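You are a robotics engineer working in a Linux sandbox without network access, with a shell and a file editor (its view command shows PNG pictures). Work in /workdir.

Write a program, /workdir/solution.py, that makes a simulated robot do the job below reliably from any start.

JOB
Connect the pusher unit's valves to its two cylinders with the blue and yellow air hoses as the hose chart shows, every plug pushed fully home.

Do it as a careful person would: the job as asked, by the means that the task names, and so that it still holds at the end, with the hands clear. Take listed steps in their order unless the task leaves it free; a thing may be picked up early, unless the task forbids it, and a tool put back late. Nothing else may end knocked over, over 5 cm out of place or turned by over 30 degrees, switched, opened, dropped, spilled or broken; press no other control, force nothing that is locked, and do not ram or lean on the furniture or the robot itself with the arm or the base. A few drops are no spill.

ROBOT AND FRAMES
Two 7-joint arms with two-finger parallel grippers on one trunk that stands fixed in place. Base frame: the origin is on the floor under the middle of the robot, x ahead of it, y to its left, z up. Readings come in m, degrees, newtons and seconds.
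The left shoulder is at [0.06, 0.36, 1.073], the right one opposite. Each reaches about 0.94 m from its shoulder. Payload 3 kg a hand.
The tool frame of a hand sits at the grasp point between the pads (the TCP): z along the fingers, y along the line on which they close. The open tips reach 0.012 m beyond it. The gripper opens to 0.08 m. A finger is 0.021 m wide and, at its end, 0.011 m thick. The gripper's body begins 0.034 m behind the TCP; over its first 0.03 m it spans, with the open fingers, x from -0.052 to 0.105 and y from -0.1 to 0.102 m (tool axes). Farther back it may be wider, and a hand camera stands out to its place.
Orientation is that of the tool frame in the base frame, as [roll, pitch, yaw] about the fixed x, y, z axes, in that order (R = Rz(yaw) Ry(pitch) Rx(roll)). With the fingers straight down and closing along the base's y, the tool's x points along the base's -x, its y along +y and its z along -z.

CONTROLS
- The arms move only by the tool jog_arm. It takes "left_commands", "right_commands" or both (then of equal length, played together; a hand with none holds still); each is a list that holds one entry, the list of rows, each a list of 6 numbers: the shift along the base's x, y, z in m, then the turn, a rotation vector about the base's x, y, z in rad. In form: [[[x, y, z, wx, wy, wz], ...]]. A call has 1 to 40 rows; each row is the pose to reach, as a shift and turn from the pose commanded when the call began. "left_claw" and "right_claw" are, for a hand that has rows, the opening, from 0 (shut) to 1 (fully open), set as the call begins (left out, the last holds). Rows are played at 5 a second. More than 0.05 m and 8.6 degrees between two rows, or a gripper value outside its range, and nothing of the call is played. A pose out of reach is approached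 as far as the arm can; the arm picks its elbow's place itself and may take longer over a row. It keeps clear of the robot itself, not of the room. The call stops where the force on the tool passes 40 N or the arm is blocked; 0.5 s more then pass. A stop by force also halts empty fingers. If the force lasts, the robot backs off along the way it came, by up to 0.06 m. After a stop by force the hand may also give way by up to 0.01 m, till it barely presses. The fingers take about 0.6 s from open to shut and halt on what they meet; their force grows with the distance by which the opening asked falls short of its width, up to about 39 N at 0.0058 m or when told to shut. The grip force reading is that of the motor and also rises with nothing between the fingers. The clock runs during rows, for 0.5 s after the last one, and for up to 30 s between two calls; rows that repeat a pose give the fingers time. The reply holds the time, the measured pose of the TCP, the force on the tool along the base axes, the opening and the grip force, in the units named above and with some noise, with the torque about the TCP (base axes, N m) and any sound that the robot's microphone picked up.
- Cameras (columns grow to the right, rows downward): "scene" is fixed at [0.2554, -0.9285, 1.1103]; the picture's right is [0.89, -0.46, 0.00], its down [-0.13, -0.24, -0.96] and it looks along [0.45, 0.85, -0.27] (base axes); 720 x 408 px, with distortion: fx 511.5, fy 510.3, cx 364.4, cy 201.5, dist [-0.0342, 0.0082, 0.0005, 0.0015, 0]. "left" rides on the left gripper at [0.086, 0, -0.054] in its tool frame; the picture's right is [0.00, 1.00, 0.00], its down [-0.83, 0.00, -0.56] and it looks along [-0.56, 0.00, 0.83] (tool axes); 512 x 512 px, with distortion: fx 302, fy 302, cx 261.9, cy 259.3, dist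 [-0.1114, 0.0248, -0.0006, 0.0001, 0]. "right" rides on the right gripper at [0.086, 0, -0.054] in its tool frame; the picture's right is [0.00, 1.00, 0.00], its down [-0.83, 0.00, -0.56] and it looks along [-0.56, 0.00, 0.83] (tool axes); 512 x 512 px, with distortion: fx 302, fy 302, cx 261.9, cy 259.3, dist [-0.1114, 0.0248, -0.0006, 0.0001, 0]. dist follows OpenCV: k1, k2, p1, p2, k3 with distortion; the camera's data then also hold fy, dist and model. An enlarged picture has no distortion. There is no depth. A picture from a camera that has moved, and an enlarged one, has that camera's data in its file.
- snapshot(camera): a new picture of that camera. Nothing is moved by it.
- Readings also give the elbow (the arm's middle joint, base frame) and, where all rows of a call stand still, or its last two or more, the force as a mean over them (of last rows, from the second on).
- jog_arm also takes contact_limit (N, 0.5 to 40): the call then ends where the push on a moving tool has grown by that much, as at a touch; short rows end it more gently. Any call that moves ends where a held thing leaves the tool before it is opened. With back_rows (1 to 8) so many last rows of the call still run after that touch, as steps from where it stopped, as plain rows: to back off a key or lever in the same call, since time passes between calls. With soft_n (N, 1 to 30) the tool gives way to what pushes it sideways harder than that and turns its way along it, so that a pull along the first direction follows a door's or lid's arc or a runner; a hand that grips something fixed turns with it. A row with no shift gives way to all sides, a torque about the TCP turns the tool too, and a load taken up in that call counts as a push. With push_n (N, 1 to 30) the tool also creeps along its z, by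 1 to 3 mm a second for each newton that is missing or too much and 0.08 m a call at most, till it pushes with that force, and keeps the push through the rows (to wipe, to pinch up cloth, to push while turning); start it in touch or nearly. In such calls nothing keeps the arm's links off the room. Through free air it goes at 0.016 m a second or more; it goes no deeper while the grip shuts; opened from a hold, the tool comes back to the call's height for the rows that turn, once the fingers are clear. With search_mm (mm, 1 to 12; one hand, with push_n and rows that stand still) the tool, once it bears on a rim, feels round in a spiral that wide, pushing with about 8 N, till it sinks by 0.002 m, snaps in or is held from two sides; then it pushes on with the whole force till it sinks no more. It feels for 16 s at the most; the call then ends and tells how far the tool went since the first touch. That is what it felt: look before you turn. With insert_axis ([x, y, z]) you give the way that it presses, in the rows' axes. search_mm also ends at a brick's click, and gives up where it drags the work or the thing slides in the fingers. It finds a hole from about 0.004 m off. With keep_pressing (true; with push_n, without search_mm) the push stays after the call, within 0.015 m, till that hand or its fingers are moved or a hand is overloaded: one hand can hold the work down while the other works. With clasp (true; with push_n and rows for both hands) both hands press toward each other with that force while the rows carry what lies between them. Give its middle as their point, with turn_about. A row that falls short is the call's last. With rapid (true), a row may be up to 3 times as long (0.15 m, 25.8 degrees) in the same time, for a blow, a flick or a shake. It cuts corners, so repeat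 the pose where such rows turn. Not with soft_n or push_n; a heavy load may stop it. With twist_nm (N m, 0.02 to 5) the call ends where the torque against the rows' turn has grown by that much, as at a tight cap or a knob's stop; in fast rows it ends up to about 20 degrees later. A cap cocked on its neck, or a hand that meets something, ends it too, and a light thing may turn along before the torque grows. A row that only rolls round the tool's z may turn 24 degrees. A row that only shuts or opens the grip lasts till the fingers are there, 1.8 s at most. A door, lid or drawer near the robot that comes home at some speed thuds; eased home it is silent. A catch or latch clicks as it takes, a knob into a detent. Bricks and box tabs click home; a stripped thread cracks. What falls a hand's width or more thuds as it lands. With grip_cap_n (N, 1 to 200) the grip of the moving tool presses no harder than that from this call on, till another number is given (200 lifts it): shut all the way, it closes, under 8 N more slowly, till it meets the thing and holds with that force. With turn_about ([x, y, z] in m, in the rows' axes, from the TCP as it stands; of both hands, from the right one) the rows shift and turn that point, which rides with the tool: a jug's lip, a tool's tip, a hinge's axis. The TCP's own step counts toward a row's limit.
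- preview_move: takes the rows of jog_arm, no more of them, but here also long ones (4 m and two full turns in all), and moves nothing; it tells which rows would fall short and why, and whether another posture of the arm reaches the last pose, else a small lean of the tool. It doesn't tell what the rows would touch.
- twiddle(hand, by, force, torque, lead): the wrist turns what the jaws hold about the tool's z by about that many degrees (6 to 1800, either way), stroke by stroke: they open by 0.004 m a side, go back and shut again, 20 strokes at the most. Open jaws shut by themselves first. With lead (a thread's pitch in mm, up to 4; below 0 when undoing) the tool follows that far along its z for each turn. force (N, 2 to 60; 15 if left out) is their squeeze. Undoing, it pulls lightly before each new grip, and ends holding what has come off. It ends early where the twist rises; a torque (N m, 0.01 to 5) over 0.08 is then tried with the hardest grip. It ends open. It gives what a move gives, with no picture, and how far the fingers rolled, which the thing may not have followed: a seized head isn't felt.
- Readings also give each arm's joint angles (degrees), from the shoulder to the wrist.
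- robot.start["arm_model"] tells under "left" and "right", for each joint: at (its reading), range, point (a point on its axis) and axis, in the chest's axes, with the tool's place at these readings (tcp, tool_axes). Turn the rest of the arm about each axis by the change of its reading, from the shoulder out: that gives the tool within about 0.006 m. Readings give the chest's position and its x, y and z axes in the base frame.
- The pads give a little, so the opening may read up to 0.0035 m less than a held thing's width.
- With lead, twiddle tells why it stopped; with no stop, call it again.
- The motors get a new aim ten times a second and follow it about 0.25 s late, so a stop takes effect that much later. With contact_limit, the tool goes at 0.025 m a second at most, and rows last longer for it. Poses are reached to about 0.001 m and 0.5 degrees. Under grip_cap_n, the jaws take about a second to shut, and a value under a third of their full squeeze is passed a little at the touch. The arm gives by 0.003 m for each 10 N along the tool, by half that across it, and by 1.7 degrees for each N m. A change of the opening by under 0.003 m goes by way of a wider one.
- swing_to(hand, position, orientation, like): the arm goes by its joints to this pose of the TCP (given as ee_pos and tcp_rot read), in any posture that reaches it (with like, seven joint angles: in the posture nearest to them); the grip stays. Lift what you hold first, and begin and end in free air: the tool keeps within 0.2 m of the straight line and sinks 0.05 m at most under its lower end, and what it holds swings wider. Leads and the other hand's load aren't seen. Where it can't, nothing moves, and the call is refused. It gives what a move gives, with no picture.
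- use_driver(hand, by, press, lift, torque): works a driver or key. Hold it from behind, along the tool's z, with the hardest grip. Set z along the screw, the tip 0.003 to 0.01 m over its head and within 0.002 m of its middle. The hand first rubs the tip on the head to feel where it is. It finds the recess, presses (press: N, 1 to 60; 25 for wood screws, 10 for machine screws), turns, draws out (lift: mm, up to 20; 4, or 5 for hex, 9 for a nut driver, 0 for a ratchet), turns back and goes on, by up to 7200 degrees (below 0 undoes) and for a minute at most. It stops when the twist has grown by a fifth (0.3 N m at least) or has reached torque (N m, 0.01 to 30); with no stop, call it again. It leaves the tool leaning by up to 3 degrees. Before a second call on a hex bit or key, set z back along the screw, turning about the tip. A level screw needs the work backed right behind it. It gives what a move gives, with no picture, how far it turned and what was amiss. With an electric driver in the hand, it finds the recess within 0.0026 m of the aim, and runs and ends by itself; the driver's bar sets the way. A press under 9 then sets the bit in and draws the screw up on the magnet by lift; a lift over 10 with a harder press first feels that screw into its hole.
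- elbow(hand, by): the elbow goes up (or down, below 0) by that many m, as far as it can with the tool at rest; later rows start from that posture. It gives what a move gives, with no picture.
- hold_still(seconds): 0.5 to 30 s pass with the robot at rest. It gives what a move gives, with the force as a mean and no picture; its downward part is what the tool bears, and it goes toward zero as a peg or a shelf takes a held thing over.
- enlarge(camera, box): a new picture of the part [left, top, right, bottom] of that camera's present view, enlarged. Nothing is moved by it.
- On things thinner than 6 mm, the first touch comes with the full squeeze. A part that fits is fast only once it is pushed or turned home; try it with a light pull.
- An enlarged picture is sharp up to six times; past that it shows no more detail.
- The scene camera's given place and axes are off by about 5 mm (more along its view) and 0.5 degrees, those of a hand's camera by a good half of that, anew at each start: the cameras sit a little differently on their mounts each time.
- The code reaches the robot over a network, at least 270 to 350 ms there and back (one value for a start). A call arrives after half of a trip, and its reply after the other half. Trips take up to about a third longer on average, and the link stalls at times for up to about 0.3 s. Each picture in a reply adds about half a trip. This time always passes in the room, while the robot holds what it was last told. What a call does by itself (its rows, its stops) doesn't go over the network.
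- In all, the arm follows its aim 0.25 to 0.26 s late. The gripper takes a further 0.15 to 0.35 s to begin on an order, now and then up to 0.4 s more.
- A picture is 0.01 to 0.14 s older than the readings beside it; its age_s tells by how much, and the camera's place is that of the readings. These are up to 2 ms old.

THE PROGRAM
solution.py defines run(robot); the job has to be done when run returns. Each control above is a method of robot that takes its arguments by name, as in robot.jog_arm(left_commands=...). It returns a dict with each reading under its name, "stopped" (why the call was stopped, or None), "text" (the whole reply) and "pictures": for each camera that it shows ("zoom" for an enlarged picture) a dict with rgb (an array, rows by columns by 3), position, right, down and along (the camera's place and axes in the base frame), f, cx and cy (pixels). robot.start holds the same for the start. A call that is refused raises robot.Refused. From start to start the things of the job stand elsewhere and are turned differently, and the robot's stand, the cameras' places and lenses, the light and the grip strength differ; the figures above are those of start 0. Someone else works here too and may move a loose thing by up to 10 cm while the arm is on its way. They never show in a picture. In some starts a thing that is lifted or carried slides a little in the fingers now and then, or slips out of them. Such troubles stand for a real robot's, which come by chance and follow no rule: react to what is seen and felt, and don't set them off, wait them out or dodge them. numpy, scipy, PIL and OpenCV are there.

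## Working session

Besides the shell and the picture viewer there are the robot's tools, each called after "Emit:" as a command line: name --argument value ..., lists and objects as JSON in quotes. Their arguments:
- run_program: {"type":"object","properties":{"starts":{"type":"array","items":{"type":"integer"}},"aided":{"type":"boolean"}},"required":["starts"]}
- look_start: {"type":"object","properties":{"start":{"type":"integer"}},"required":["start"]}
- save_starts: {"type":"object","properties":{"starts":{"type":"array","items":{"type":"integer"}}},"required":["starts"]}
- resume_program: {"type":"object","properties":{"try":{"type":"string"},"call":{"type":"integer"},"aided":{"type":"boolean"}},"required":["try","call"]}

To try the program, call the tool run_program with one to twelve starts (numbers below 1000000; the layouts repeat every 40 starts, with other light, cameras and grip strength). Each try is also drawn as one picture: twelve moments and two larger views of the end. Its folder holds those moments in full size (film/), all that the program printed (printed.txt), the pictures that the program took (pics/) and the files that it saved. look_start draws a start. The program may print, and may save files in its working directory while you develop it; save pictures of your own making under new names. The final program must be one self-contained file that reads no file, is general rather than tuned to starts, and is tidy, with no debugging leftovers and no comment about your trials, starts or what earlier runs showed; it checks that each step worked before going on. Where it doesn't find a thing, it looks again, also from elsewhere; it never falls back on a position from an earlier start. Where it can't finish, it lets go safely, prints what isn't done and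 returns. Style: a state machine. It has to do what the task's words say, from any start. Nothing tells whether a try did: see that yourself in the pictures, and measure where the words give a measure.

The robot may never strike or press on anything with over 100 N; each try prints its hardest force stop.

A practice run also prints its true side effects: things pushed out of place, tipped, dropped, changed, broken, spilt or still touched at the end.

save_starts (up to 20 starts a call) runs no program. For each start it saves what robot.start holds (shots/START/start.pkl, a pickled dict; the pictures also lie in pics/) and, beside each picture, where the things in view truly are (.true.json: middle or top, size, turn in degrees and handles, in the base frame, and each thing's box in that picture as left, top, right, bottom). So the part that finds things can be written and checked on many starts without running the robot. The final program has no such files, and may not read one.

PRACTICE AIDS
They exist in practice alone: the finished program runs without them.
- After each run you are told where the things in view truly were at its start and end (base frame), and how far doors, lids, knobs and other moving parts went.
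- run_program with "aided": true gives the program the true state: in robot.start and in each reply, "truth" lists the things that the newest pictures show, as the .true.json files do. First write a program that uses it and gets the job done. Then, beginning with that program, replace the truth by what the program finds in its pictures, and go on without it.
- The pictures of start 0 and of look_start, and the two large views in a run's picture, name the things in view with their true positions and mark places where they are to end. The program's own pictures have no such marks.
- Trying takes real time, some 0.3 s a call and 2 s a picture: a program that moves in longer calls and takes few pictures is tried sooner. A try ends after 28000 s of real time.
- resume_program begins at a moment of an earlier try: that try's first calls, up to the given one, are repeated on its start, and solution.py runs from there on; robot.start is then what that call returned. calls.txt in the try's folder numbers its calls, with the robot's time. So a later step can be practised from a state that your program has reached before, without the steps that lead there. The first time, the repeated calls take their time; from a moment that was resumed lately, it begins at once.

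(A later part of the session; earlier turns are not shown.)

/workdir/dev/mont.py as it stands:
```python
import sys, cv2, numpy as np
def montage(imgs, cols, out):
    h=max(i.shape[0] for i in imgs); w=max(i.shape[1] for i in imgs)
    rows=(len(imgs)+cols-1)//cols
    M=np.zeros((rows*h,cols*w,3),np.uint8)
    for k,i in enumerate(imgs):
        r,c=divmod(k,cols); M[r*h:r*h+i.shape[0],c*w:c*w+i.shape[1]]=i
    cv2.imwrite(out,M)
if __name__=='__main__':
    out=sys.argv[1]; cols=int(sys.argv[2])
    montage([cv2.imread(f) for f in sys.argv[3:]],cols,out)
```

View /workdir/dev/m0.png

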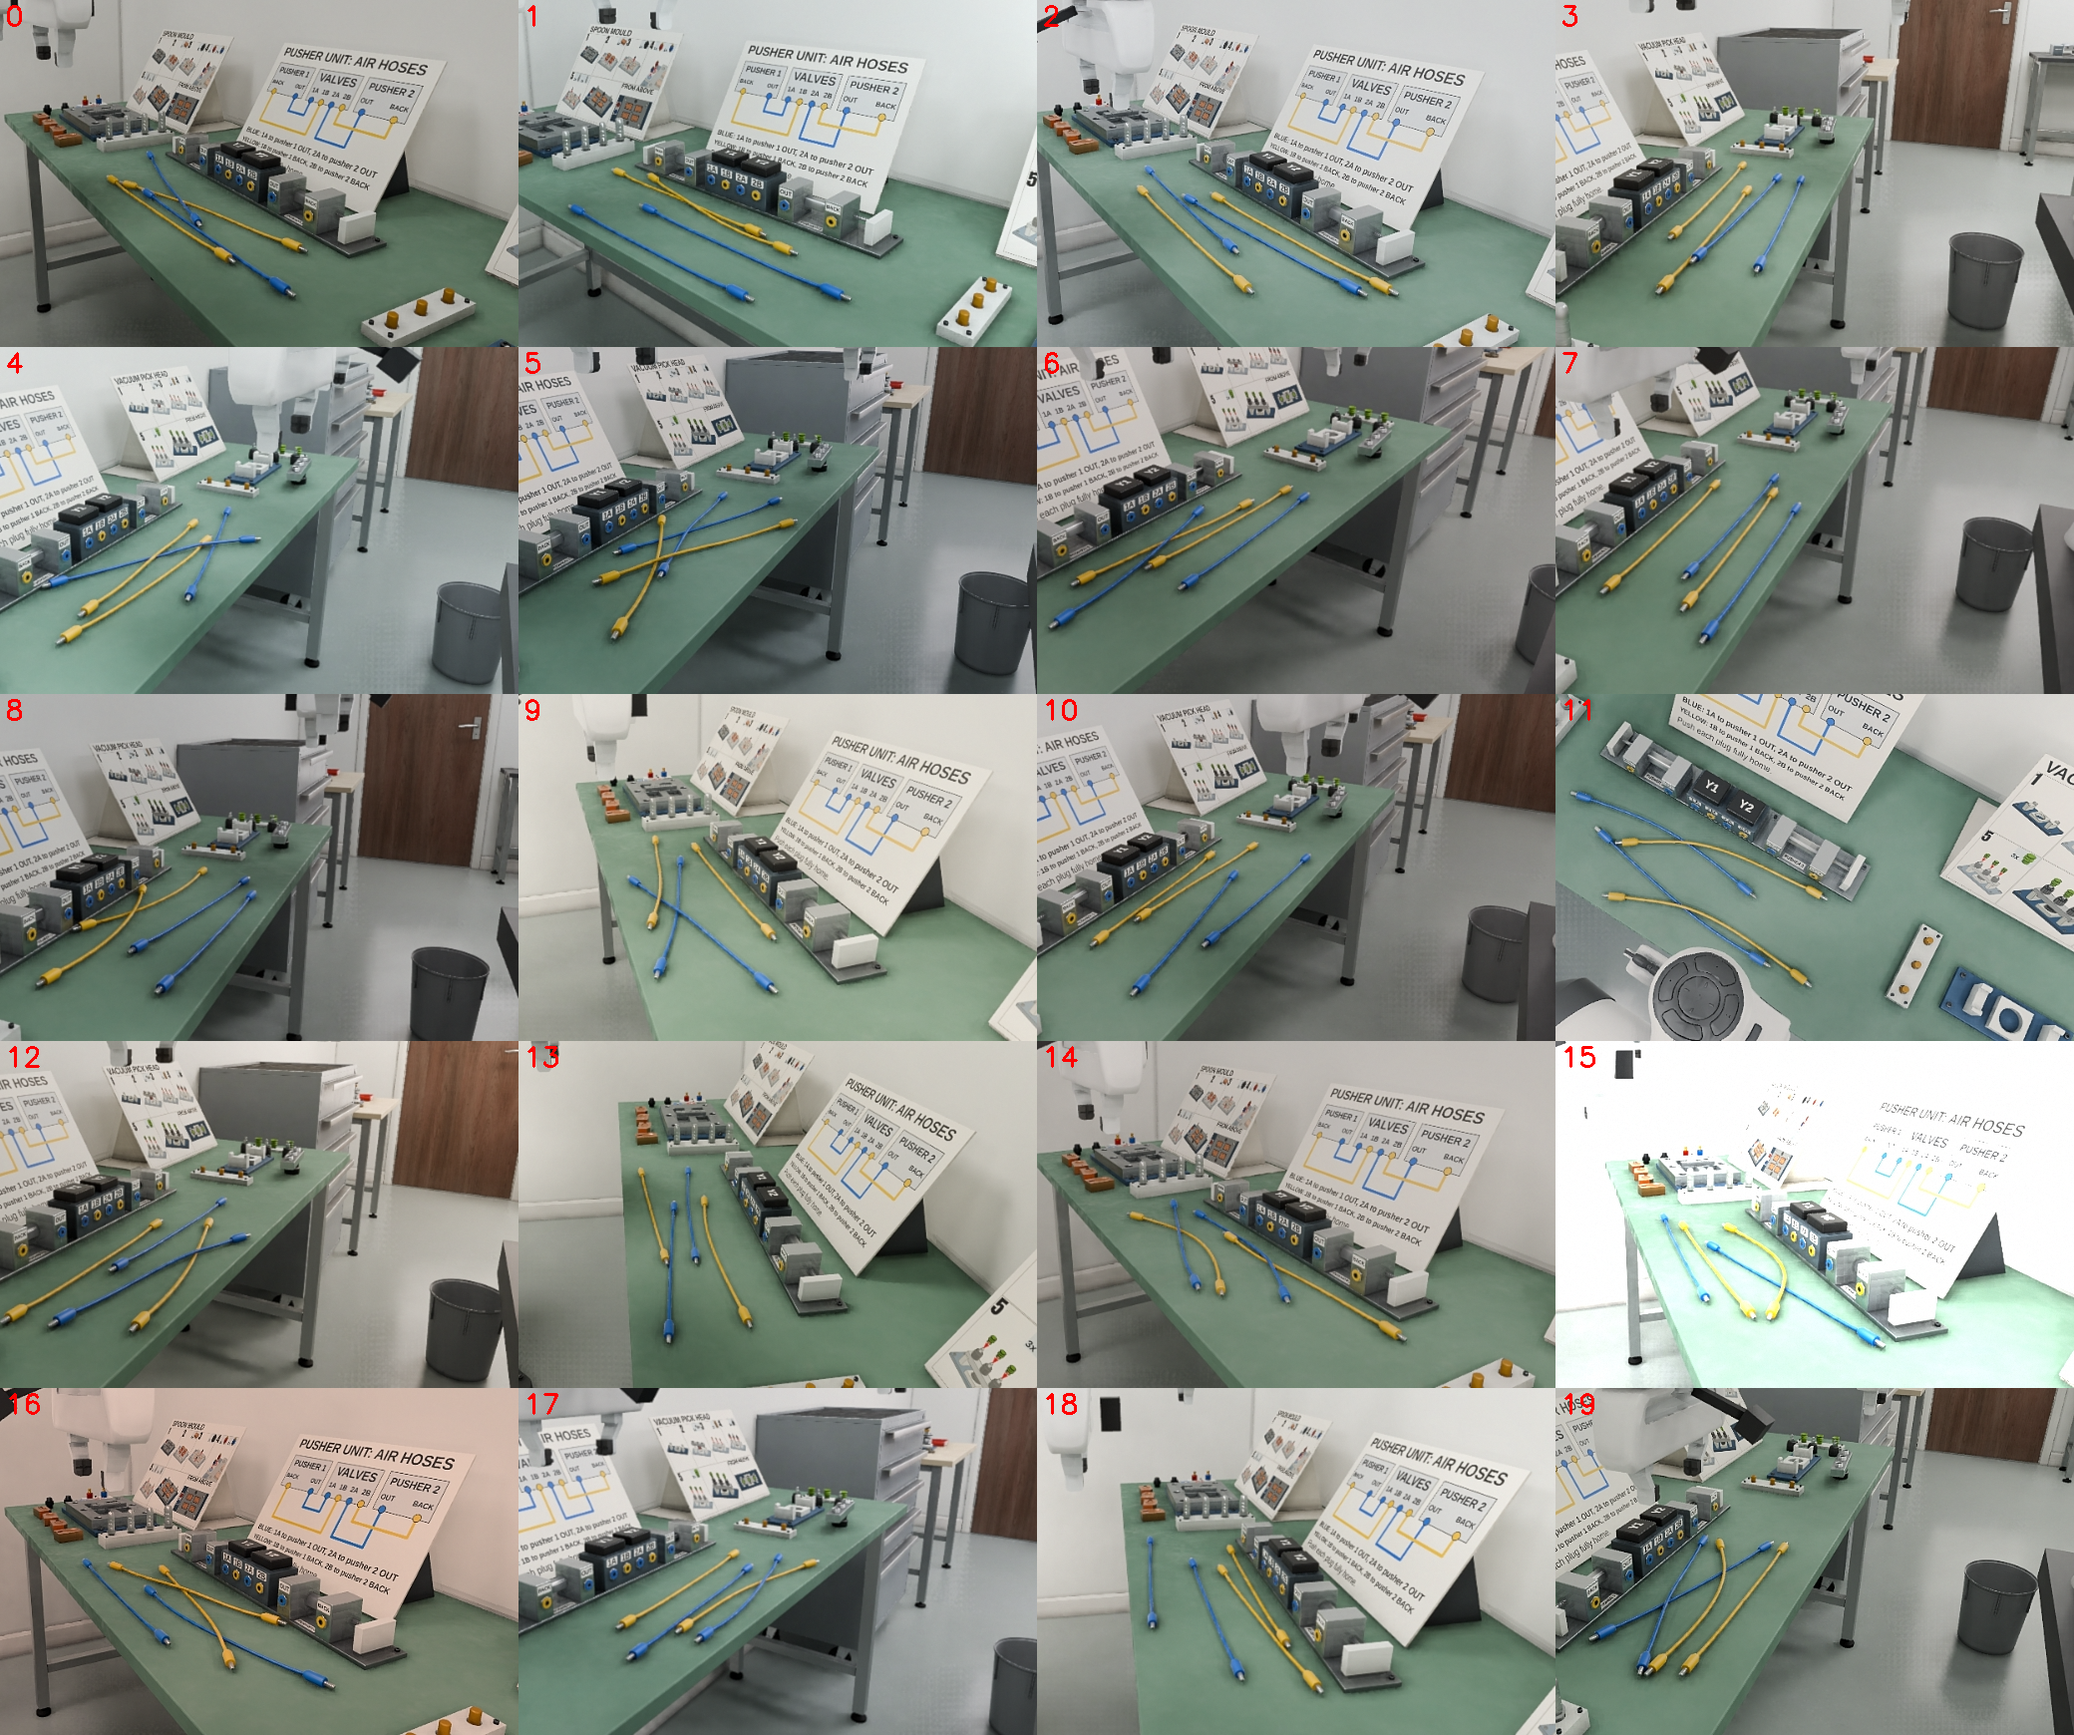

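```bash
cd /workdir; python3 - <<'E'
import json,pickle,numpy as np
names=set()
for s in range(40):
    T={}
    for c in ['scene','left','right']:
        for t in json.load(open(f'shots/{s}/pics/000_{c}.true.json'))['things']:
            T[(t['name'],tuple(t['centre']))]=t; names.add(t['name'])
    d=pickle.load(open(f'shots/{s}/start.pkl','rb'))
    print(s,d['left_ee_pos'],d['right_ee_pos'],d['chest position'],d['pictures']['left']['f'],d['pictures']['right']['f'], d['pictures']['scene']['position'])
    print('    ',' '.join(f"{t['name'][0]}({t['centre'][0]:.2f},{t['centre'][1]:.2f},{t['centre'][2]:.3f}|{t['yaw']:.0f})" for t in T.values() if 'plug' in t['name']))
print(names)
E
python3 - <<'E'
import sys; sys.path.insert(0,'/workdir/dev')
from mont import *
ims=[]
for s in range(0,40):
    i=cv2.imread(f'/workdir/shots/{s}/pics/000_right.png')[200:512].copy()[::-1,::-1].copy()
    i=cv2.resize(i,None,fx=0.78,fy=0.78,interpolation=cv2.INTER_AREA)
    cv2.putText(i,str(s),(5,25),0,0.9,(0,0,255),2); ims.append(i)
montage(ims,5,f'/workdir/dev/m2.png')
E
```

```text
0 [0.4089, 0.0388, 1.0524] [0.4259, -0.2993, 1.0436] [-0.0, -0.0001, 1.073] 302.0 302.0 [ 0.2554 -0.9285  1.1103]
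     b(0.65,-0.11,0.747|3) b(0.66,-0.49,0.747|-179) y(0.61,-0.00,0.747|-177) y(0.64,-0.39,0.747|4) b(0.76,0.11,0.747|168) b(0.67,-0.26,0.747|-14) y(0.63,-0.05,0.747|-152) y(0.75,-0.41,0.747|12)
1 [0.4788, 0.0782, 1.065] [0.4673, -0.3072, 1.1108] [-0.0001, 0.0002, 1.073] 302.0 302.0 [ 0.0776 -0.7852  1.1541]
     b(0.57,-0.00,0.747|-180) b(0.57,-0.39,0.747|0) y(0.74,0.10,0.747|179) y(0.73,-0.28,0.747|-4) b(0.67,-0.09,0.747|180) b(0.66,-0.47,0.747|0) y(0.78,0.02,0.747|166) y(0.72,-0.36,0.747|-1)
2 [0.4057, 0.0627, 1.0956] [0.4483, -0.2654, 1.0231] [-0.0, -0.0, 1.073] 302.0 302.0 [ 0.2304 -0.8594  1.1526]
     b(0.69,-0.03,0.747|-174) b(0.74,-0.42,0.747|7) y(0.63,0.05,0.747|177) y(0.61,-0.34,0.747|-3) b(0.69,0.15,0.747|174) b(0.66,-0.23,0.747|-6) y(0.74,-0.05,0.747|-175) y(0.77,-0.43,0.747|5)
3 [0.6265, 0.1711, 1.1114] [0.4374, -0.2813, 1.0824] [-0.0, -0.0, 1.0731] 302.0 302.0 [0.3782 0.648  1.109 ]
     b(0.58,-0.01,0.747|-175) b(0.61,-0.39,0.747|5) y(0.74,-0.06,0.747|-177) y(0.76,-0.44,0.747|3) b(0.68,-0.00,0.747|178) b(0.66,-0.39,0.747|-2) y(0.68,0.09,0.747|-178) y(0.70,-0.29,0.747|2)
4 [0.4073, 0.0508, 1.0469] [0.4518, -0.3082, 1.0594] [-0.0001, 0.0002, 1.0729] 302.0 302.0 [0.2571 0.5386 1.1469]
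     b(0.59,-0.10,0.747|-165) b(0.69,-0.47,0.747|15) y(0.67,0.08,0.747|176) y(0.66,-0.30,0.747|3) b(0.79,-0.03,0.747|159) b(0.59,-0.35,0.747|-47) y(0.69,0.01,0.747|-177) y(0.72,-0.37,0.747|4)
5 [0.5763, 0.1256, 1.0801] [0.4433, -0.2945, 1.0404] [0.0002, 0.0, 1.0729] 302.0 302.0 [0.2582 0.5486 1.1139]
     b(0.76,-0.12,0.747|161) b(0.63,-0.48,0.747|-16) y(0.62,0.09,0.747|-162) y(0.78,-0.26,0.747|27) b(0.66,-0.08,0.747|-162) b(0.74,-0.45,0.747|5) y(0.72,-0.02,0.747|-22) y(0.56,-0.36,0.747|155)
6 [0.5466, 0.0873, 1.1219] [0.5292, -0.3682, 1.0483] [0.0, 0.0001, 1.0729] 302.0 302.0 [0.1579 0.4474 1.2275]
     b(0.61,-0.07,0.747|-177) b(0.63,-0.45,0.747|3) y(0.69,-0.08,0.747|178) y(0.68,-0.46,0.747|-2) b(0.69,0.11,0.747|-173) b(0.76,-0.27,0.747|12) y(0.74,0.03,0.747|178) y(0.70,-0.35,0.747|-5)
7 [0.6221, 0.1666, 1.0488] [0.4806, -0.264, 1.018] [0.0002, -0.0001, 1.073] 302.0 302.0 [0.3117 0.5967 1.2095]
     b(0.57,0.12,0.747|-178) b(0.58,-0.26,0.747|2) y(0.62,0.07,0.747|-177) y(0.64,-0.31,0.747|3) b(0.66,0.01,0.747|-179) b(0.67,-0.38,0.747|1) y(0.75,0.09,0.747|-177) y(0.76,-0.29,0.747|3)
8 [0.4086, 0.0391, 1.07] [0.4808, -0.3308, 1.0375] [-0.0001, -0.0, 1.0731] 302.0 302.0 [0.3401 0.5926 1.0757]
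     b(0.59,0.03,0.747|179) b(0.59,-0.35,0.747|-1) y(0.79,-0.09,0.747|160) y(0.72,-0.47,0.747|1) b(0.67,-0.06,0.747|172) b(0.62,-0.44,0.747|-8) y(0.73,0.07,0.747|-4) y(0.79,-0.30,0.747|-150)
9 [0.622, 0.1042, 1.0474] [0.504, -0.4013, 1.06] [-0.0001, 0.0001, 1.0731] 302.0 302.0 [ 0.4422 -0.9288  1.1681]
     b(0.59,-0.08,0.747|20) b(0.70,-0.45,0.747|-166) y(0.68,0.13,0.747|169) y(0.59,-0.24,0.747|-42) b(0.71,-0.01,0.747|163) b(0.57,-0.37,0.747|-27) y(0.76,0.05,0.747|-180) y(0.76,-0.33,0.747|1)
10 [0.4094, 0.0319, 1.0867] [0.5253, -0.4621, 1.0477] [0.0001, -0.0002, 1.073] 302.0 302.0 [0.2427 0.5156 1.1958]
     b(0.60,-0.08,0.747|178) b(0.58,-0.46,0.747|-2) y(0.74,-0.08,0.747|-180) y(0.71,-0.46,0.747|-5) b(0.62,0.07,0.747|-171) b(0.68,-0.31,0.747|9) y(0.75,0.01,0.747|-174) y(0.77,-0.37,0.747|3)
11 [0.6786, 0.1306, 1.0738] [0.4999, -0.3473, 1.0325] [-0.0001, -0.0, 1.073] 302.0 302.0 [ 0.4964 -0.3664  1.7413]
     b(0.70,0.09,0.747|12) b(0.71,-0.29,0.747|171) y(0.57,-0.09,0.747|-152) y(0.63,-0.46,0.747|-7) b(0.66,0.00,0.747|170) b(0.62,-0.38,0.747|0) y(0.67,-0.05,0.747|-143) y(0.78,-0.41,0.747|1)
12 [0.5778, 0.0421, 1.0624] [0.4567, -0.3204, 1.0883] [-0.0001, 0.0001, 1.0731] 302.0 302.0 [0.2679 0.5661 1.0807]
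     b(0.66,0.11,0.747|175) b(0.56,-0.26,0.747|-26) y(0.57,0.07,0.747|-175) y(0.65,-0.30,0.747|15) b(0.68,-0.05,0.747|179) b(0.68,-0.44,0.747|-1) y(0.71,0.14,0.747|-178) y(0.73,-0.25,0.747|2)
13 [0.4075, 0.0504, 1.0727] [0.4469, -0.3146, 1.1153] [0.0, 0.0003, 1.0732] 302.0 302.0 [ 0.5391 -0.9926  1.235 ]
     b(0.65,-0.10,0.747|172) b(0.60,-0.48,0.747|-8) y(0.59,0.09,0.747|-177) y(0.61,-0.29,0.747|3) b(0.71,0.08,0.747|172) b(0.67,-0.30,0.747|-6) y(0.72,-0.09,0.747|171) y(0.72,-0.47,0.747|3)
14 [0.6261, 0.1391, 1.0179] [0.435, -0.3194, 1.0337] [-0.0, -0.0, 1.0729] 302.0 302.0 [ 0.2586 -0.9146  1.1405]
     b(0.73,0.12,0.747|161) b(0.60,-0.25,0.747|-16) y(0.62,0.08,0.747|29) y(0.62,-0.28,0.747|156) b(0.75,0.03,0.747|4) b(0.70,-0.34,0.747|156) y(0.74,-0.11,0.747|-179) y(0.77,-0.49,0.747|-1)
15 [0.5726, 0.0995, 1.0946] [0.4497, -0.2802, 1.0184] [0.0002, -0.0, 1.073] 302.0 302.0 [ 0.4143 -0.9776  1.1015]
     b(0.61,0.10,0.747|178) b(0.60,-0.28,0.747|-2) y(0.64,0.04,0.747|-179) y(0.64,-0.35,0.747|1) b(0.66,-0.09,0.747|-163) b(0.77,-0.46,0.747|12) y(0.73,-0.00,0.747|-161) y(0.67,-0.36,0.747|-50)
16 [0.6451, 0.0335, 1.0546] [0.4534, -0.4153, 1.0244] [-0.0002, 0.0, 1.0731] 302.0 302.0 [ 0.2816 -0.9276  1.1081]
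     b(0.60,0.11,0.747|179) b(0.59,-0.28,0.747|-1) y(0.65,0.06,0.747|21) y(0.78,-0.30,0.747|-159) b(0.66,-0.09,0.747|-180) b(0.72,-0.47,0.747|15) y(0.73,-0.00,0.747|174) y(0.65,-0.38,0.747|-36)
17 [0.6118, 0.172, 1.033] [0.4177, -0.3126, 1.0923] [-0.0, -0.0001, 1.073] 302.0 302.0 [0.1937 0.5645 1.1068]
     b(0.57,-0.02,0.747|-178) b(0.64,-0.40,0.747|13) y(0.61,-0.02,0.747|4) y(0.57,-0.40,0.747|163) b(0.62,0.07,0.747|-173) b(0.66,-0.31,0.747|6) y(0.69,0.01,0.747|-175) y(0.72,-0.37,0.747|5)
18 [0.6836, 0.1323, 1.0733] [0.4841, -0.379, 1.0211] [0.0002, 0.0002, 1.0729] 302.0 302.0 [ 0.5233 -0.955   1.1361]
     b(0.60,0.13,0.747|176) b(0.57,-0.25,0.747|-4) y(0.77,0.04,0.747|179) y(0.76,-0.34,0.747|-1) b(0.68,-0.02,0.747|-180) b(0.68,-0.41,0.747|0) y(0.73,-0.07,0.747|-174) y(0.77,-0.45,0.747|6)
19 [0.6113, 0.1433, 1.0248] [0.4911, -0.3444, 1.0227] [-0.0002, -0.0002, 1.0729] 302.0 302.0 [0.3288 0.6031 1.211 ]
     b(0.68,0.14,0.747|-160) b(0.77,-0.23,0.747|10) y(0.62,0.11,0.747|-180) y(0.62,-0.27,0.747|0) b(0.77,0.10,0.747|-19) b(0.65,-0.26,0.747|165) y(0.66,0.13,0.747|-3) y(0.74,-0.23,0.747|-137)
20 [0.6731, 0.1137, 1.0796] [0.4968, -0.4546, 1.04] [-0.0001, 0.0, 1.0729] 302.0 302.0 [0.3309 0.5769 1.1618]
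     b(0.61,0.13,0.747|177) b(0.59,-0.25,0.747|-3) y(0.63,0.00,0.747|176) y(0.60,-0.38,0.747|-4) b(0.73,-0.08,0.747|-175) b(0.76,-0.46,0.747|5) y(0.73,0.06,0.747|-176) y(0.76,-0.33,0.747|5)
21 [0.4831, 0.0448, 1.0274] [0.5593, -0.3566, 1.0873] [-0.0001, 0.0001, 1.073] 302.0 302.0 [0.4077 0.6113 1.0901]
     b(0.60,0.04,0.747|176) b(0.57,-0.34,0.747|-4) y(0.63,-0.10,0.747|-174) y(0.67,-0.48,0.747|6) b(0.74,0.08,0.747|179) b(0.73,-0.30,0.747|-1) y(0.72,-0.04,0.747|174) y(0.68,-0.42,0.747|-6)
22 [0.67, 0.1558, 1.051] [0.48, -0.3744, 1.056] [-0.0, 0.0001, 1.0731] 302.0 302.0 [0.3385 0.562  1.2033]
     b(0.58,-0.01,0.747|179) b(0.57,-0.39,0.747|-1) y(0.66,0.10,0.747|-165) y(0.76,-0.27,0.747|14) b(0.68,-0.07,0.747|170) b(0.61,-0.45,0.747|-10) y(0.74,-0.09,0.747|-169) y(0.71,-0.47,0.747|-2)
23 [0.4838, 0.0359, 1.028] [0.4168, -0.3394, 1.055] [0.0, 0.0001, 1.0731] 302.0 302.0 [ 0.2243 -0.8622  1.129 ]
     b(0.66,0.09,0.747|-169) b(0.77,-0.28,0.747|1) y(0.64,-0.07,0.747|-176) y(0.67,-0.45,0.747|4) b(0.79,-0.07,0.747|168) b(0.77,-0.45,0.747|7) y(0.74,0.12,0.747|-15) y(0.67,-0.26,0.747|171)
24 [0.6439, 0.0366, 1.0671] [0.4526, -0.3398, 1.0525] [-0.0, -0.0001, 1.073] 302.0 302.0 [0.2089 0.5261 1.1039]
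     b(0.63,0.12,0.747|173) b(0.58,-0.26,0.747|-7) y(0.76,-0.09,0.747|165) y(0.62,-0.45,0.747|-20) b(0.67,-0.01,0.747|-2) b(0.68,-0.39,0.747|-175) y(0.73,0.01,0.747|172) y(0.70,-0.37,0.747|-6)
25 [0.5586, 0.1184, 1.0774] [0.5611, -0.3951, 1.0961] [-0.0001, -0.0, 1.073] 302.0 302.0 [0.3934 0.6172 1.072 ]
     b(0.69,0.12,0.747|166) b(0.60,-0.25,0.747|-13) y(0.62,-0.06,0.747|9) y(0.68,-0.44,0.747|-171) b(0.68,-0.07,0.747|-2) b(0.62,-0.45,0.747|169) y(0.74,0.01,0.747|-180) y(0.74,-0.38,0.747|0)
26 [0.4815, 0.0593, 1.0197] [0.3989, -0.3516, 1.0475] [0.0001, 0.0001, 1.073] 302.0 302.0 [ 0.3044 -0.9536  1.0618]
     b(0.58,0.04,0.747|-179) b(0.59,-0.34,0.747|2) y(0.65,-0.10,0.747|-179) y(0.65,-0.49,0.747|1) b(0.69,0.11,0.747|176) b(0.66,-0.27,0.747|-4) y(0.73,0.08,0.747|-180) y(0.73,-0.31,0.747|0)
27 [0.4838, 0.0381, 1.0194] [0.4386, -0.2764, 1.077] [0.0001, -0.0001, 1.073] 302.0 302.0 [0.351  0.6058 1.0539]
     b(0.63,0.13,0.747|174) b(0.59,-0.26,0.747|-6) y(0.63,-0.07,0.747|174) y(0.59,-0.45,0.747|-6) b(0.76,-0.07,0.747|168) b(0.66,-0.44,0.747|-12) y(0.71,0.08,0.747|179) y(0.73,-0.30,0.747|12)
28 [0.6557, 0.1566, 1.0483] [0.4968, -0.2968, 1.0559] [-0.0001, 0.0, 1.0732] 302.0 302.0 [0.2536 0.572  1.2047]
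     b(0.60,-0.03,0.747|177) b(0.58,-0.41,0.747|-3) y(0.77,0.17,0.747|-12) y(0.66,-0.20,0.747|161) b(0.66,0.15,0.747|-168) b(0.79,-0.21,0.747|29) y(0.61,0.10,0.747|-174) y(0.75,-0.24,0.747|39)
29 [0.6511, 0.1324, 1.0885] [0.5154, -0.3364, 1.0774] [-0.0001, 0.0, 1.0731] 302.0 302.0 [0.2022 0.5022 1.2813]
     b(0.60,0.10,0.747|-180) b(0.60,-0.28,0.747|0) y(0.72,-0.07,0.747|9) y(0.73,-0.45,0.747|176) b(0.66,0.14,0.747|-180) b(0.66,-0.24,0.747|0) y(0.77,0.09,0.747|178) y(0.75,-0.29,0.747|-2)
30 [0.6337, 0.0418, 1.0794] [0.5036, -0.4195, 1.0888] [-0.0001, 0.0001, 1.073] 302.0 302.0 [0.4413 0.6137 1.138 ]
     b(0.79,-0.09,0.747|162) b(0.65,-0.45,0.747|-18) y(0.73,0.10,0.747|-7) y(0.77,-0.28,0.747|-165) b(0.68,0.10,0.747|2) b(0.67,-0.29,0.747|174) y(0.76,-0.01,0.747|-179) y(0.71,-0.39,0.747|-16)
31 [0.5951, 0.1674, 1.0756] [0.4531, -0.305, 1.0335] [0.0001, 0.0001, 1.0731] 302.0 302.0 [0.2394 0.5528 1.2293]
     b(0.71,0.17,0.747|177) b(0.69,-0.21,0.747|-3) y(0.62,0.06,0.747|172) y(0.57,-0.32,0.747|-8) b(0.66,0.03,0.747|178) b(0.65,-0.35,0.747|-2) y(0.73,-0.01,0.747|173) y(0.68,-0.39,0.747|-7)
32 [0.4091, 0.0336, 1.0898] [0.5016, -0.4709, 1.0336] [0.0001, -0.0001, 1.0731] 302.0 302.0 [0.299  0.538  1.2139]
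     b(0.56,-0.11,0.747|-159) b(0.68,-0.47,0.747|11) y(0.61,0.03,0.747|-165) y(0.59,-0.35,0.747|-30) b(0.78,-0.06,0.747|157) b(0.72,-0.43,0.747|10) y(0.70,0.10,0.747|175) y(0.78,-0.26,0.747|28)
33 [0.6615, 0.1611, 1.0413] [0.4815, -0.4443, 1.0346] [-0.0, 0.0001, 1.0729] 302.0 302.0 [0.3401 0.5956 1.0967]
     b(0.71,0.10,0.747|156) b(0.58,-0.27,0.747|-14) y(0.76,-0.09,0.747|176) y(0.74,-0.47,0.747|-4) b(0.59,0.03,0.747|-130) b(0.66,-0.33,0.747|-16) y(0.72,-0.06,0.747|177) y(0.71,-0.45,0.747|-3)
34 [0.6514, 0.1158, 1.06] [0.5099, -0.4325, 1.0147] [0.0001, 0.0002, 1.0729] 302.0 302.0 [0.4128 0.6157 1.0905]
     b(0.75,-0.08,0.747|166) b(0.66,-0.45,0.747|-14) y(0.62,0.04,0.747|173) y(0.57,-0.34,0.747|-7) b(0.68,0.06,0.747|178) b(0.67,-0.33,0.747|-2) y(0.77,0.07,0.747|180) y(0.77,-0.32,0.747|0)
35 [0.6449, 0.1487, 1.0585] [0.4336, -0.3178, 1.0527] [-0.0, 0.0001, 1.073] 302.0 302.0 [ 0.0704 -0.7038  1.2052]
     b(0.63,0.07,0.747|174) b(0.59,-0.31,0.747|-6) y(0.69,-0.06,0.747|168) y(0.61,-0.43,0.747|-12) b(0.74,-0.07,0.747|178) b(0.72,-0.45,0.747|-2) y(0.72,0.11,0.747|-180) y(0.72,-0.27,0.747|0)
36 [0.547, 0.0393, 1.0276] [0.5137, -0.3662, 1.1205] [-0.0001, 0.0, 1.0729] 302.0 302.0 [ 0.2271 -0.9183  1.1107]
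     b(0.59,-0.13,0.747|-163) b(0.70,-0.50,0.747|19) y(0.63,-0.01,0.747|-171) y(0.62,-0.39,0.747|-10) b(0.73,-0.08,0.747|-177) b(0.76,-0.47,0.747|3) y(0.67,0.11,0.747|-172) y(0.73,-0.27,0.747|8)
37 [0.4824, 0.0511, 1.0297] [0.4523, -0.3903, 1.0466] [0.0, -0.0001, 1.073] 302.0 302.0 [ 0.1735 -0.88    1.1635]
     b(0.60,0.08,0.747|-179) b(0.60,-0.30,0.747|1) y(0.62,-0.12,0.747|-159) y(0.73,-0.48,0.747|10) b(0.69,-0.07,0.747|2) b(0.66,-0.45,0.747|169) y(0.75,-0.00,0.747|179) y(0.74,-0.39,0.747|-1)
38 [0.4082, 0.0434, 1.058] [0.562, -0.3613, 1.0513] [-0.0002, -0.0002, 1.0731] 302.0 302.0 [ 0.1337 -0.7769  1.2499]
     b(0.60,-0.03,0.747|-146) b(0.70,-0.39,0.747|-4) y(0.60,0.09,0.747|167) y(0.61,-0.29,0.747|8) b(0.77,0.08,0.747|-18) b(0.62,-0.27,0.747|155) y(0.68,0.06,0.747|8) y(0.72,-0.32,0.747|-176)
39 [0.5336, 0.1034, 1.111] [0.5402, -0.3099, 1.0726] [-0.0, -0.0001, 1.0729] 302.0 302.0 [0.1424 0.4683 1.2616]
     b(0.57,0.03,0.747|-178) b(0.58,-0.35,0.747|2) y(0.75,-0.02,0.747|-169) y(0.67,-0.38,0.747|-49) b(0.66,-0.06,0.747|-170) b(0.77,-0.42,0.747|18) y(0.73,0.15,0.747|-3) y(0.60,-0.20,0.747|147)
{'yellow air hose', 'blue air hose', 'blue hose plug', 'cavity insert', 'thick guide pillar', 'bronze filter', 'yellow hose plug', 'guide pillar', 'pick head body'}
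```

View /workdir/dev/m2.png

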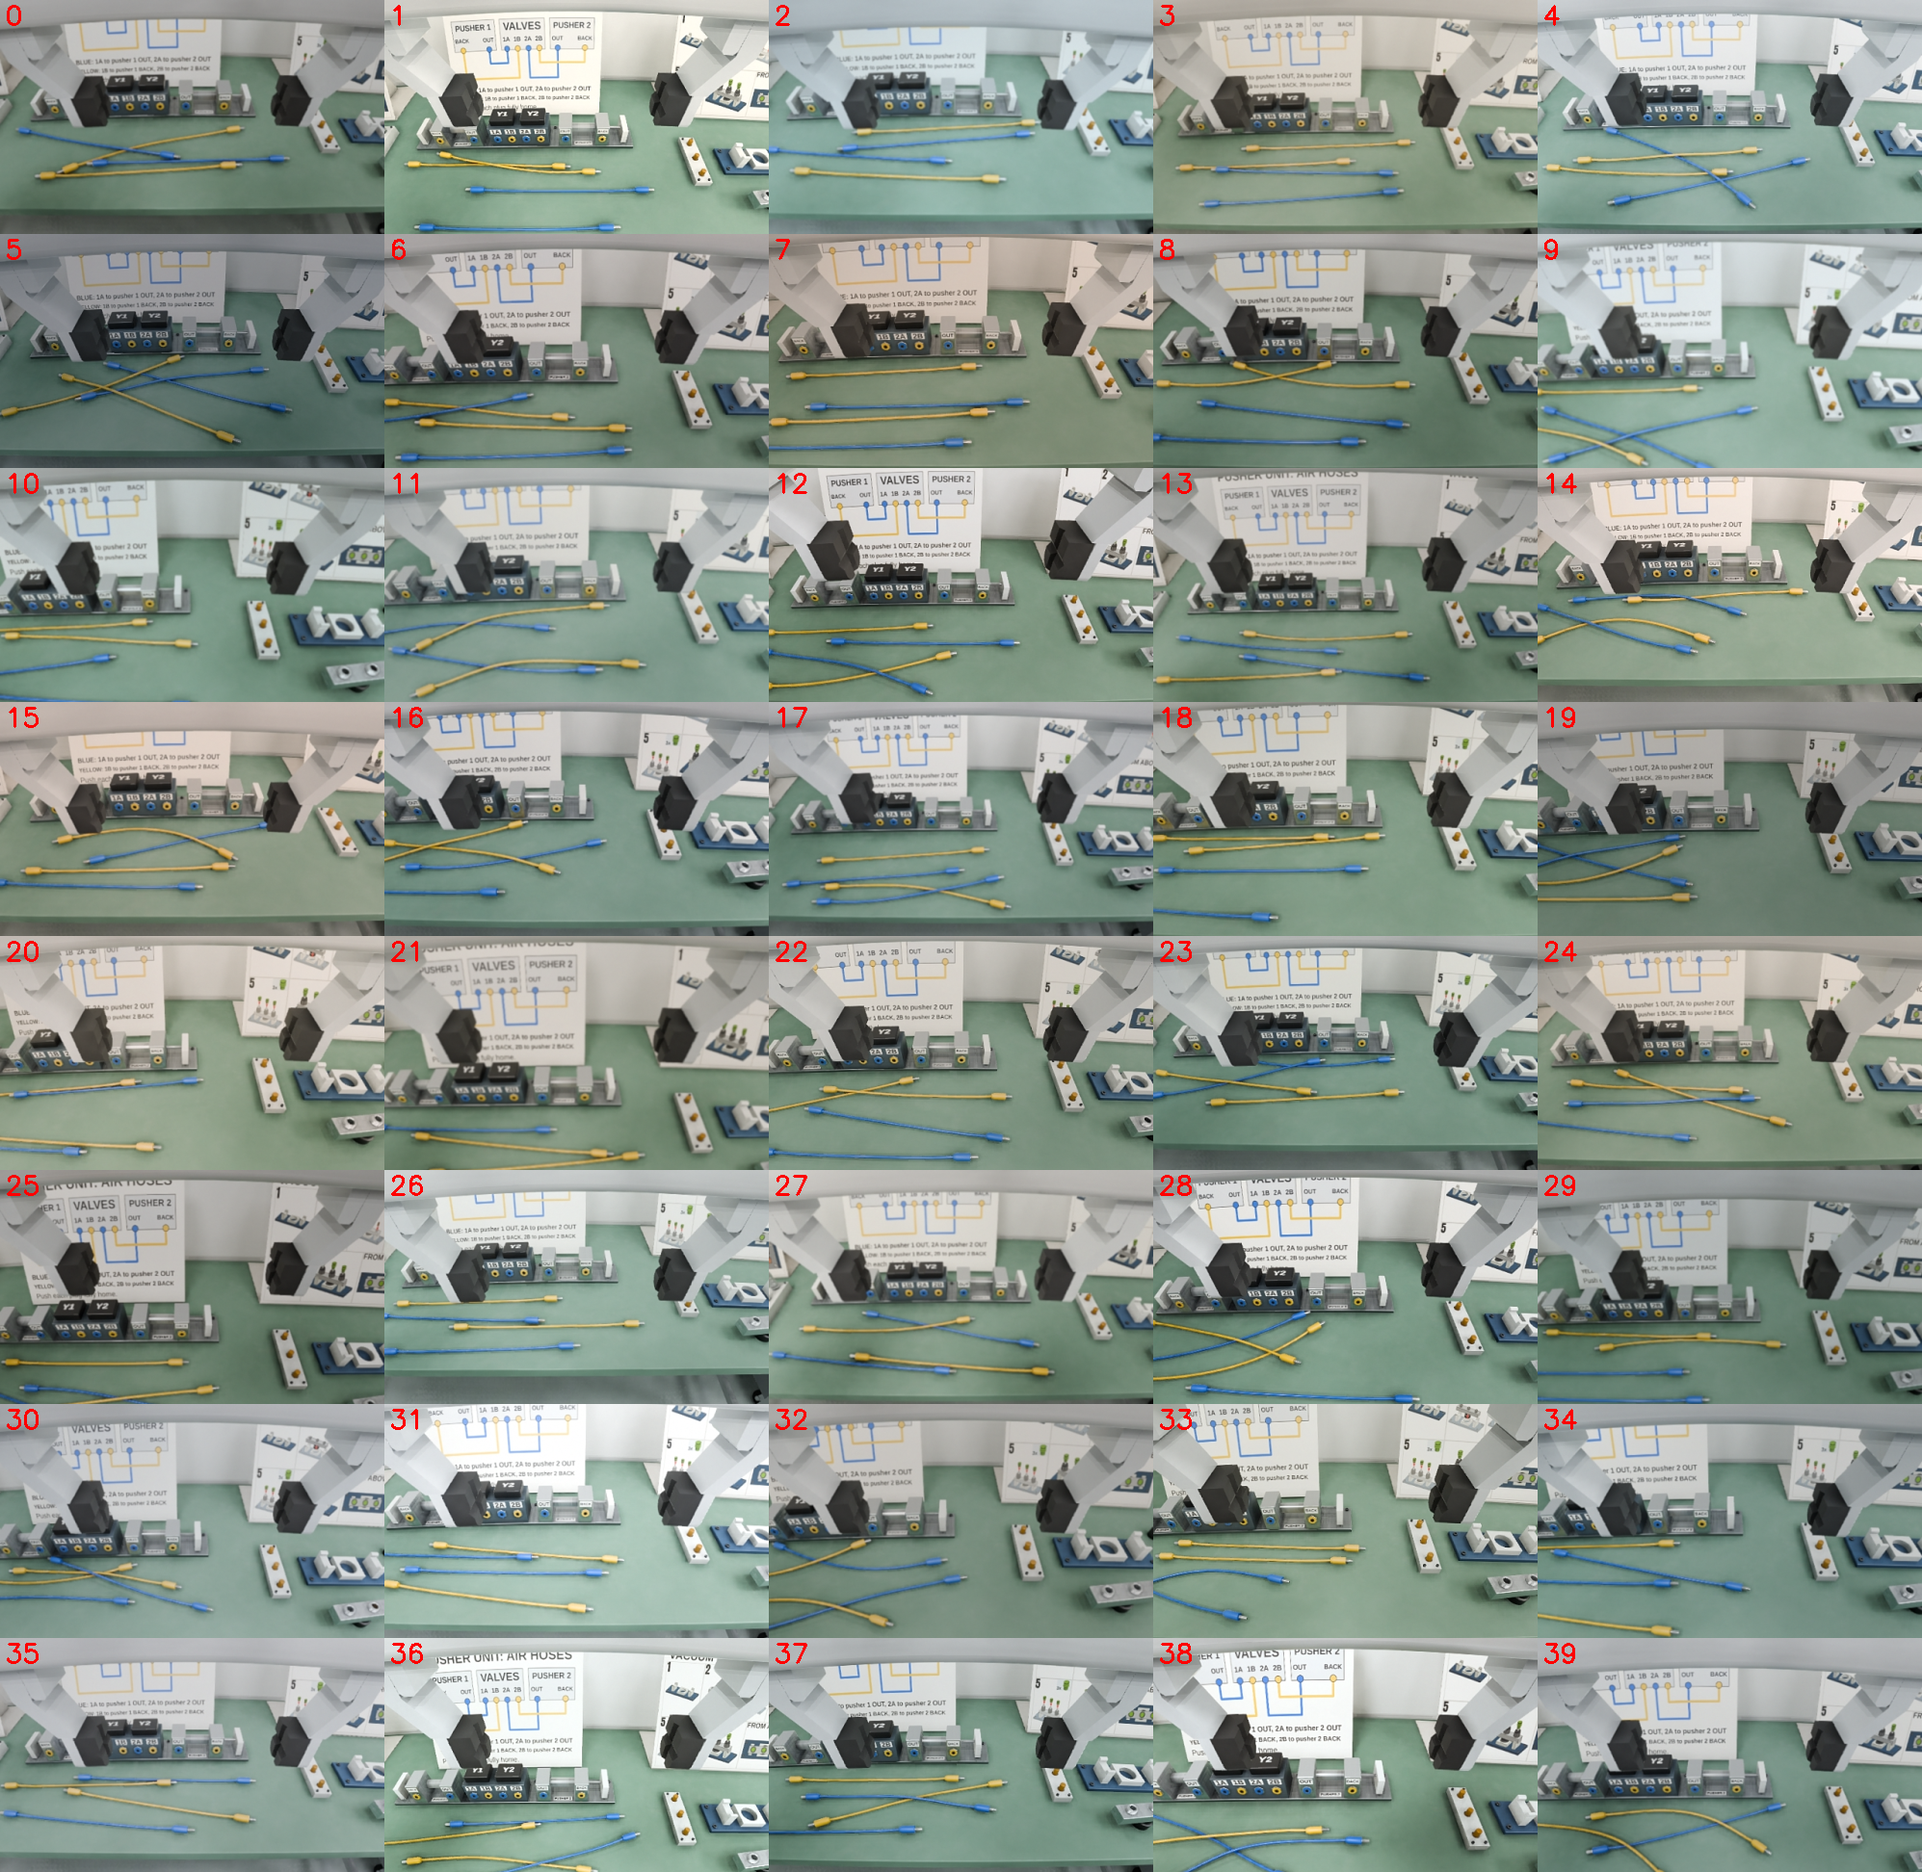

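```bash
cd /workdir; cat > dev/base.py <<'E'
import pickle, time
import numpy as np
from scipy.spatial.transform import Rotation as Rot

def rot(rpy): return Rot.from_euler('xyz', rpy, degrees=True).as_matrix()
def toolR(yaw=0.0, tilt=0.0):
    # fingers down, leaning forward by tilt, about z by yaw
    return Rot.from_euler('z', yaw, degrees=True).as_matrix() @ Rot.from_euler('y', -tilt, degrees=True).as_matrix() @ np.diag([-1.,1,-1])

class Arm:
    def __init__(s, robot, side):
        s.r=robot; s.side=side; s.last=robot.start
        s.p=np.array(robot.start[side+'_ee_pos']); s.R=rot(robot.start[side+'_tcp_rot'])
    def go(s,p,R=None,claw=None,step=0.04,astep=7.5,hold=0,**kw):
        p=np.array(p,float); R=s.R if R is None else R
        d=p-s.p; w=Rot.from_matrix(R@s.R.T).as_rotvec()
        n=int(max(1,np.ceil(np.linalg.norm(d)/step),np.ceil(np.degrees(np.linalg.norm(w))/astep)))
        rows=[list(np.r_[d,w]*(k+1)/n) for k in range(n)]
        rows+= [rows[-1]]*hold
        a={s.side+'_commands':[rows]}
        if claw is not None: a[s.side+'_claw']=claw
        t=time.time()
        r=s.r.jog_arm(**a,**kw)
        s.p=p; s.R=R; s.last=r
        print(s.side,'go',np.round(p,4),'->',r[s.side+'_ee_pos'],r[s.side+'_tcp_rot'],'F',r[s.side+'_wrist_force'],'w',r[s.side+'_width'],'stop',r['stopped'],'pics',list(r.get('pictures',{})),'clock',r['clock'],'real %.1f'%(time.time()-t))
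        return r
E
cat dev/base.py > solution.py; cat >> solution.py <<'E'
def run(robot):
    P={}
    R=Arm(robot,'right'); L=Arm(robot,'left')
    r=L.go([0.45,0.25,1.05])
    print(r['text'])
    r=R.go([0.62,-0.18,0.98],toolR(0,0))
    print(r['text'])
    P['a']=robot.snapshot(camera='right')['pictures']
    print(robot.snapshot(camera='right')['text'])
    r=robot.enlarge(camera='right',box=[156,200,356,400]); print(r['text']); P['az']=r['pictures']
    print({k:(v if k!='rgb' else v.shape) for k,v in r['pictures']['zoom'].items()})
    for k,(y) in enumerate([-0.05,-0.18,-0.32]):
        R.go([0.72,y,0.86],toolR(0,20))
        P['b%d'%k]=robot.snapshot(camera='right')['pictures']
        P['bz%d'%k]=robot.enlarge(camera='right',box=[136,140,376,380])['pictures']
    R.go([0.80,-0.18,0.92],toolR(0,-10))
    P['c']=robot.snapshot(camera='right')['pictures']
    P['s']=robot.enlarge(camera='scene',box=[340,180,580,340])['pictures']
    pickle.dump(P,open('P.pkl','wb'))
E
```

```text
(no output)
```

Emit:
run_program --starts '[0]'

```text
start 0: the program ran to its end; ended at 20 s after 17 calls; force stops 0; side effects: none; picture: runs/004_start0/film.png
truly, at the start (base frame, m): blue air hose middle [0.653, -0.301, 0.743]; blue hose plug middle [0.646, -0.109, 0.747], turned 3.0 degrees; blue hose plug middle [0.656, -0.493, 0.747], turned -179.0 degrees; yellow air hose middle [0.625, -0.196, 0.743]; yellow hose plug middle [0.615, -0.004, 0.747], turned -177.0 degrees; yellow hose plug middle [0.638, -0.387, 0.747], turned 4.0 degrees; blue air hose middle [0.708, -0.075, 0.745]; blue hose plug middle [0.758, 0.111, 0.747], turned 168.0 degrees; blue hose plug middle [0.665, -0.262, 0.747], turned -14.0 degrees; yellow air hose middle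 [0.701, -0.226, 0.743]; yellow hose plug middle [0.631, -0.048, 0.747], turned -152.0 degrees; yellow hose plug middle [0.749, -0.411, 0.747], turned 12.0 degrees; guide pillar middle [0.7, 0.225, 0.784], turned 0.0 degrees
truly, at the end (base frame, m): blue air hose middle [0.653, -0.301, 0.743]; blue hose plug middle [0.646, -0.109, 0.747], turned 3.0 degrees; blue hose plug middle [0.656, -0.493, 0.747], turned -179.0 degrees; yellow air hose middle [0.625, -0.196, 0.743]; yellow hose plug middle [0.615, -0.004, 0.747], turned -177.0 degrees; yellow hose plug middle [0.638, -0.387, 0.747], turned 4.0 degrees; blue air hose middle [0.708, -0.075, 0.745]; blue hose plug middle [0.758, 0.111, 0.747], turned 168.0 degrees; blue hose plug middle [0.665, -0.262, 0.747], turned -14.0 degrees; yellow air hose middle [0.701, -0.226, 0.743]; yellow hose plug middle [0.631, -0.048, 0.747], turned -152.0 degrees; yellow hose plug middle [0.749, -0.411, 0.747], turned 12.0 degrees; cavity insert middle [0.62, 0.315, 0.752], turned 6.0 degrees; guide pillar middle [0.7, 0.225, 0.784], turned 0.0 degrees; cavity insert middle [0.62, 0.405, 0.752], turned -97.0 degrees; guide pillar middle [0.75, 0.225, 0.784], turned 0.0 degrees
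_tcp_rot: [180.0, 0.0, -180.0]
left_wrist_force: [0.0, 0.5, 0.0]
left_torque: [-0.02, -0.02, 0.01]
left_width: 0.0801
left_grip_force: 0.0
left_joint angles: [-16.8, -27.4, 31.2, 145.8, 16.1, 59.2, 3.0]
left_elbow: [-0.0072, 0.2943, 1.3868]
right_ee_pos: [0.4259, -0.2993, 1.0436]
right_tcp_rot: [180.0, 0.0, -180.0]
right_wrist_force: [0.1, 0.1, 0.8]
right_torque: [0.0, 0.01, -0.01]
right_width: 0.0797
right_grip_force: 0.0
right_joint angles: [4.5, -29.8, 4.7, 152.4, 2.8, 57.4, 7.2]
right_elbow: [-0.0262, -0.3578, 1.3875]
left joints allow a turn about the tool's z of: [230.0, -150.0]
chest position: [-0.0, -0.0001, 1.073]
chest axes: [[1.0, 0.0, 0.0], [0.0, 1.0, 0.0], [0.0, 0.0, 1.0]]
right go [ 0.62 -0.18  0.98] -> [0.6193, -0.1776, 0.9819] [-179.9, -0.2, 180.0] F [-0.3, 0.1, 0.9] w 0.0797 stop None pics [] clock 4.7 real 0.7
clock: 4.7
left_ee_pos: [0.4491, 0.2477, 1.0507]
left_tcp_rot: [180.0, 0.1, -180.0]
left_wrist_force: [0.2, 0.4, -0.4]
left_torque: [0.0, -0.04, 0.0]
left_width: 0.0801
left_grip_force: 0.0
left_joint angles: [-16.8, -27.5, 31.3, 145.8, 16.1, 59.2, 3.0]
left_elbow: [-0.0072, 0.2943, 1.3868]
right_ee_pos: [0.6193, -0.1776, 0.9819]
right_tcp_rot: [-179.9, -0.2, 180.0]
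right_wrist_force: [-0.3, 0.1, 0.9]
right_torque: [-0.03, -0.03, -0.01]
right_width: 0.0797
right_grip_force: 0.2
right_joint angles: [7.7, 12.8, 10.8, 115.9, -3.1, 51.8, 20.2]
right_elbow: [0.207, -0.3246, 1.3637]
right joints allow a turn about the tool's z of: [100.0, -260.0]
chest position: [-0.0003, -0.0001, 1.073]
chest axes: [[1.0, 0.0001, 0.0003], [-0.0001, 1.0, 0.0], [-0.0003, 0.0, 1.0]]
taken
2.47 times; it has an f, cx and cy of its own
{'position': array([ 0.5341, -0.1773,  1.0352]), 'right': array([-5.0e-04,  1.0e+00, -1.6e-03]), 'down': array([0.8268, 0.0013, 0.5626]), 'along': array([ 0.5626, -0.001 , -0.8268]), 'f': 744.6, 'cx': 271.4, 'cy': 149.8, 'age_s': 0.023, 'rgb': (512, 512, 3)}
right go [ 0.72 -0.05  0.86] -> [0.7212, -0.0508, 0.8611] [179.9, 20.0, 179.9] F [0.0, 0.2, 0.4] w 0.0797 stop None pics [] clock 8.8 real 0.9
right go [ 0.72 -0.18  0.86] -> [0.7218, -0.1793, 0.8608] [179.9, 20.0, 179.9] F [-0.1, 0.4, 0.1] w 0.0797 stop None pics [] clock 12.2 real 1.0
right go [ 0.72 -0.32  0.86] -> [0.72, -0.3189, 0.8614] [179.8, 20.1, 179.9] F [0.1, -0.5, -0.3] w 0.0797 stop None pics [] clock 14.9 real 0.7
right go [ 0.8  -0.18  0.92] -> [0.7998, -0.1804, 0.9207] [179.8, -10.0, -180.0] F [-0.1, -0.5, 0.9] w 0.0797 stop None pics [] clock 18.5 real 1.0
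```

```bash
cd /workdir; ls -R runs/004_start0 | head -70; cat runs/004_start0/calls.txt; cd runs/004_start0/pics; python3 - <<'E'
import sys,glob; sys.path.insert(0,'/workdir/dev')
from mont import *
fs=sorted(glob.glob('*.png')); print(fs)
ims=[cv2.imread(f) for f in fs if not f.startswith('000')]
ims=[i[::-1,::-1] if i.shape[0]==512 and i.shape[1]==512 else i for i in ims]
montage(ims,3,'/workdir/dev/m.png')
E
```

```text
runs/004_start0:
P.pkl
calls.txt
film
film.png
pics
printed.txt
solution.py

runs/004_start0/film:
00_0s.png
01_0s.png
02_6s.png
03_6s.png
04_6s.png
05_12s.png
06_12s.png
07_19s.png
08_19s.png
09_19s.png
10_20s.png
11_20s.png

runs/004_start0/pics:
000_left.json
000_left.png
000_right.json
000_right.png
000_scene.json
000_scene.png
003_right.json
003_right.png
004_right.json
004_right.png
006_zoom.json
006_zoom.png
008_right.json
008_right.png
009_zoom.json
009_zoom.png
012_right.json
012_right.png
013_zoom.json
013_zoom.png
015_right.json
015_right.png
016_zoom.json
016_zoom.png
019_right.json
019_right.png
020_zoom.json
020_zoom.png
1 2.7 s jog_arm
2 4.7 s jog_arm
3 5.0 s snapshot
4 5.5 s snapshot
5 5.9 s enlarge
6 8.8 s jog_arm
7 9.2 s snapshot
8 9.6 s enlarge
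9 12.2 s jog_arm
10 12.5 s snapshot
11 12.9 s enlarge
12 14.9 s jog_arm
13 15.2 s snapshot
14 15.6 s enlarge
15 18.5 s jog_arm
16 18.8 s snapshot
17 19.3 s enlarge
['000_left.png', '000_right.png', '000_scene.png', '003_right.png', '004_right.png', '006_zoom.png', '008_right.png', '009_zoom.png', '012_right.png', '013_zoom.png', '015_right.png', '016_zoom.png', '019_right.png', '020_zoom.png']
```

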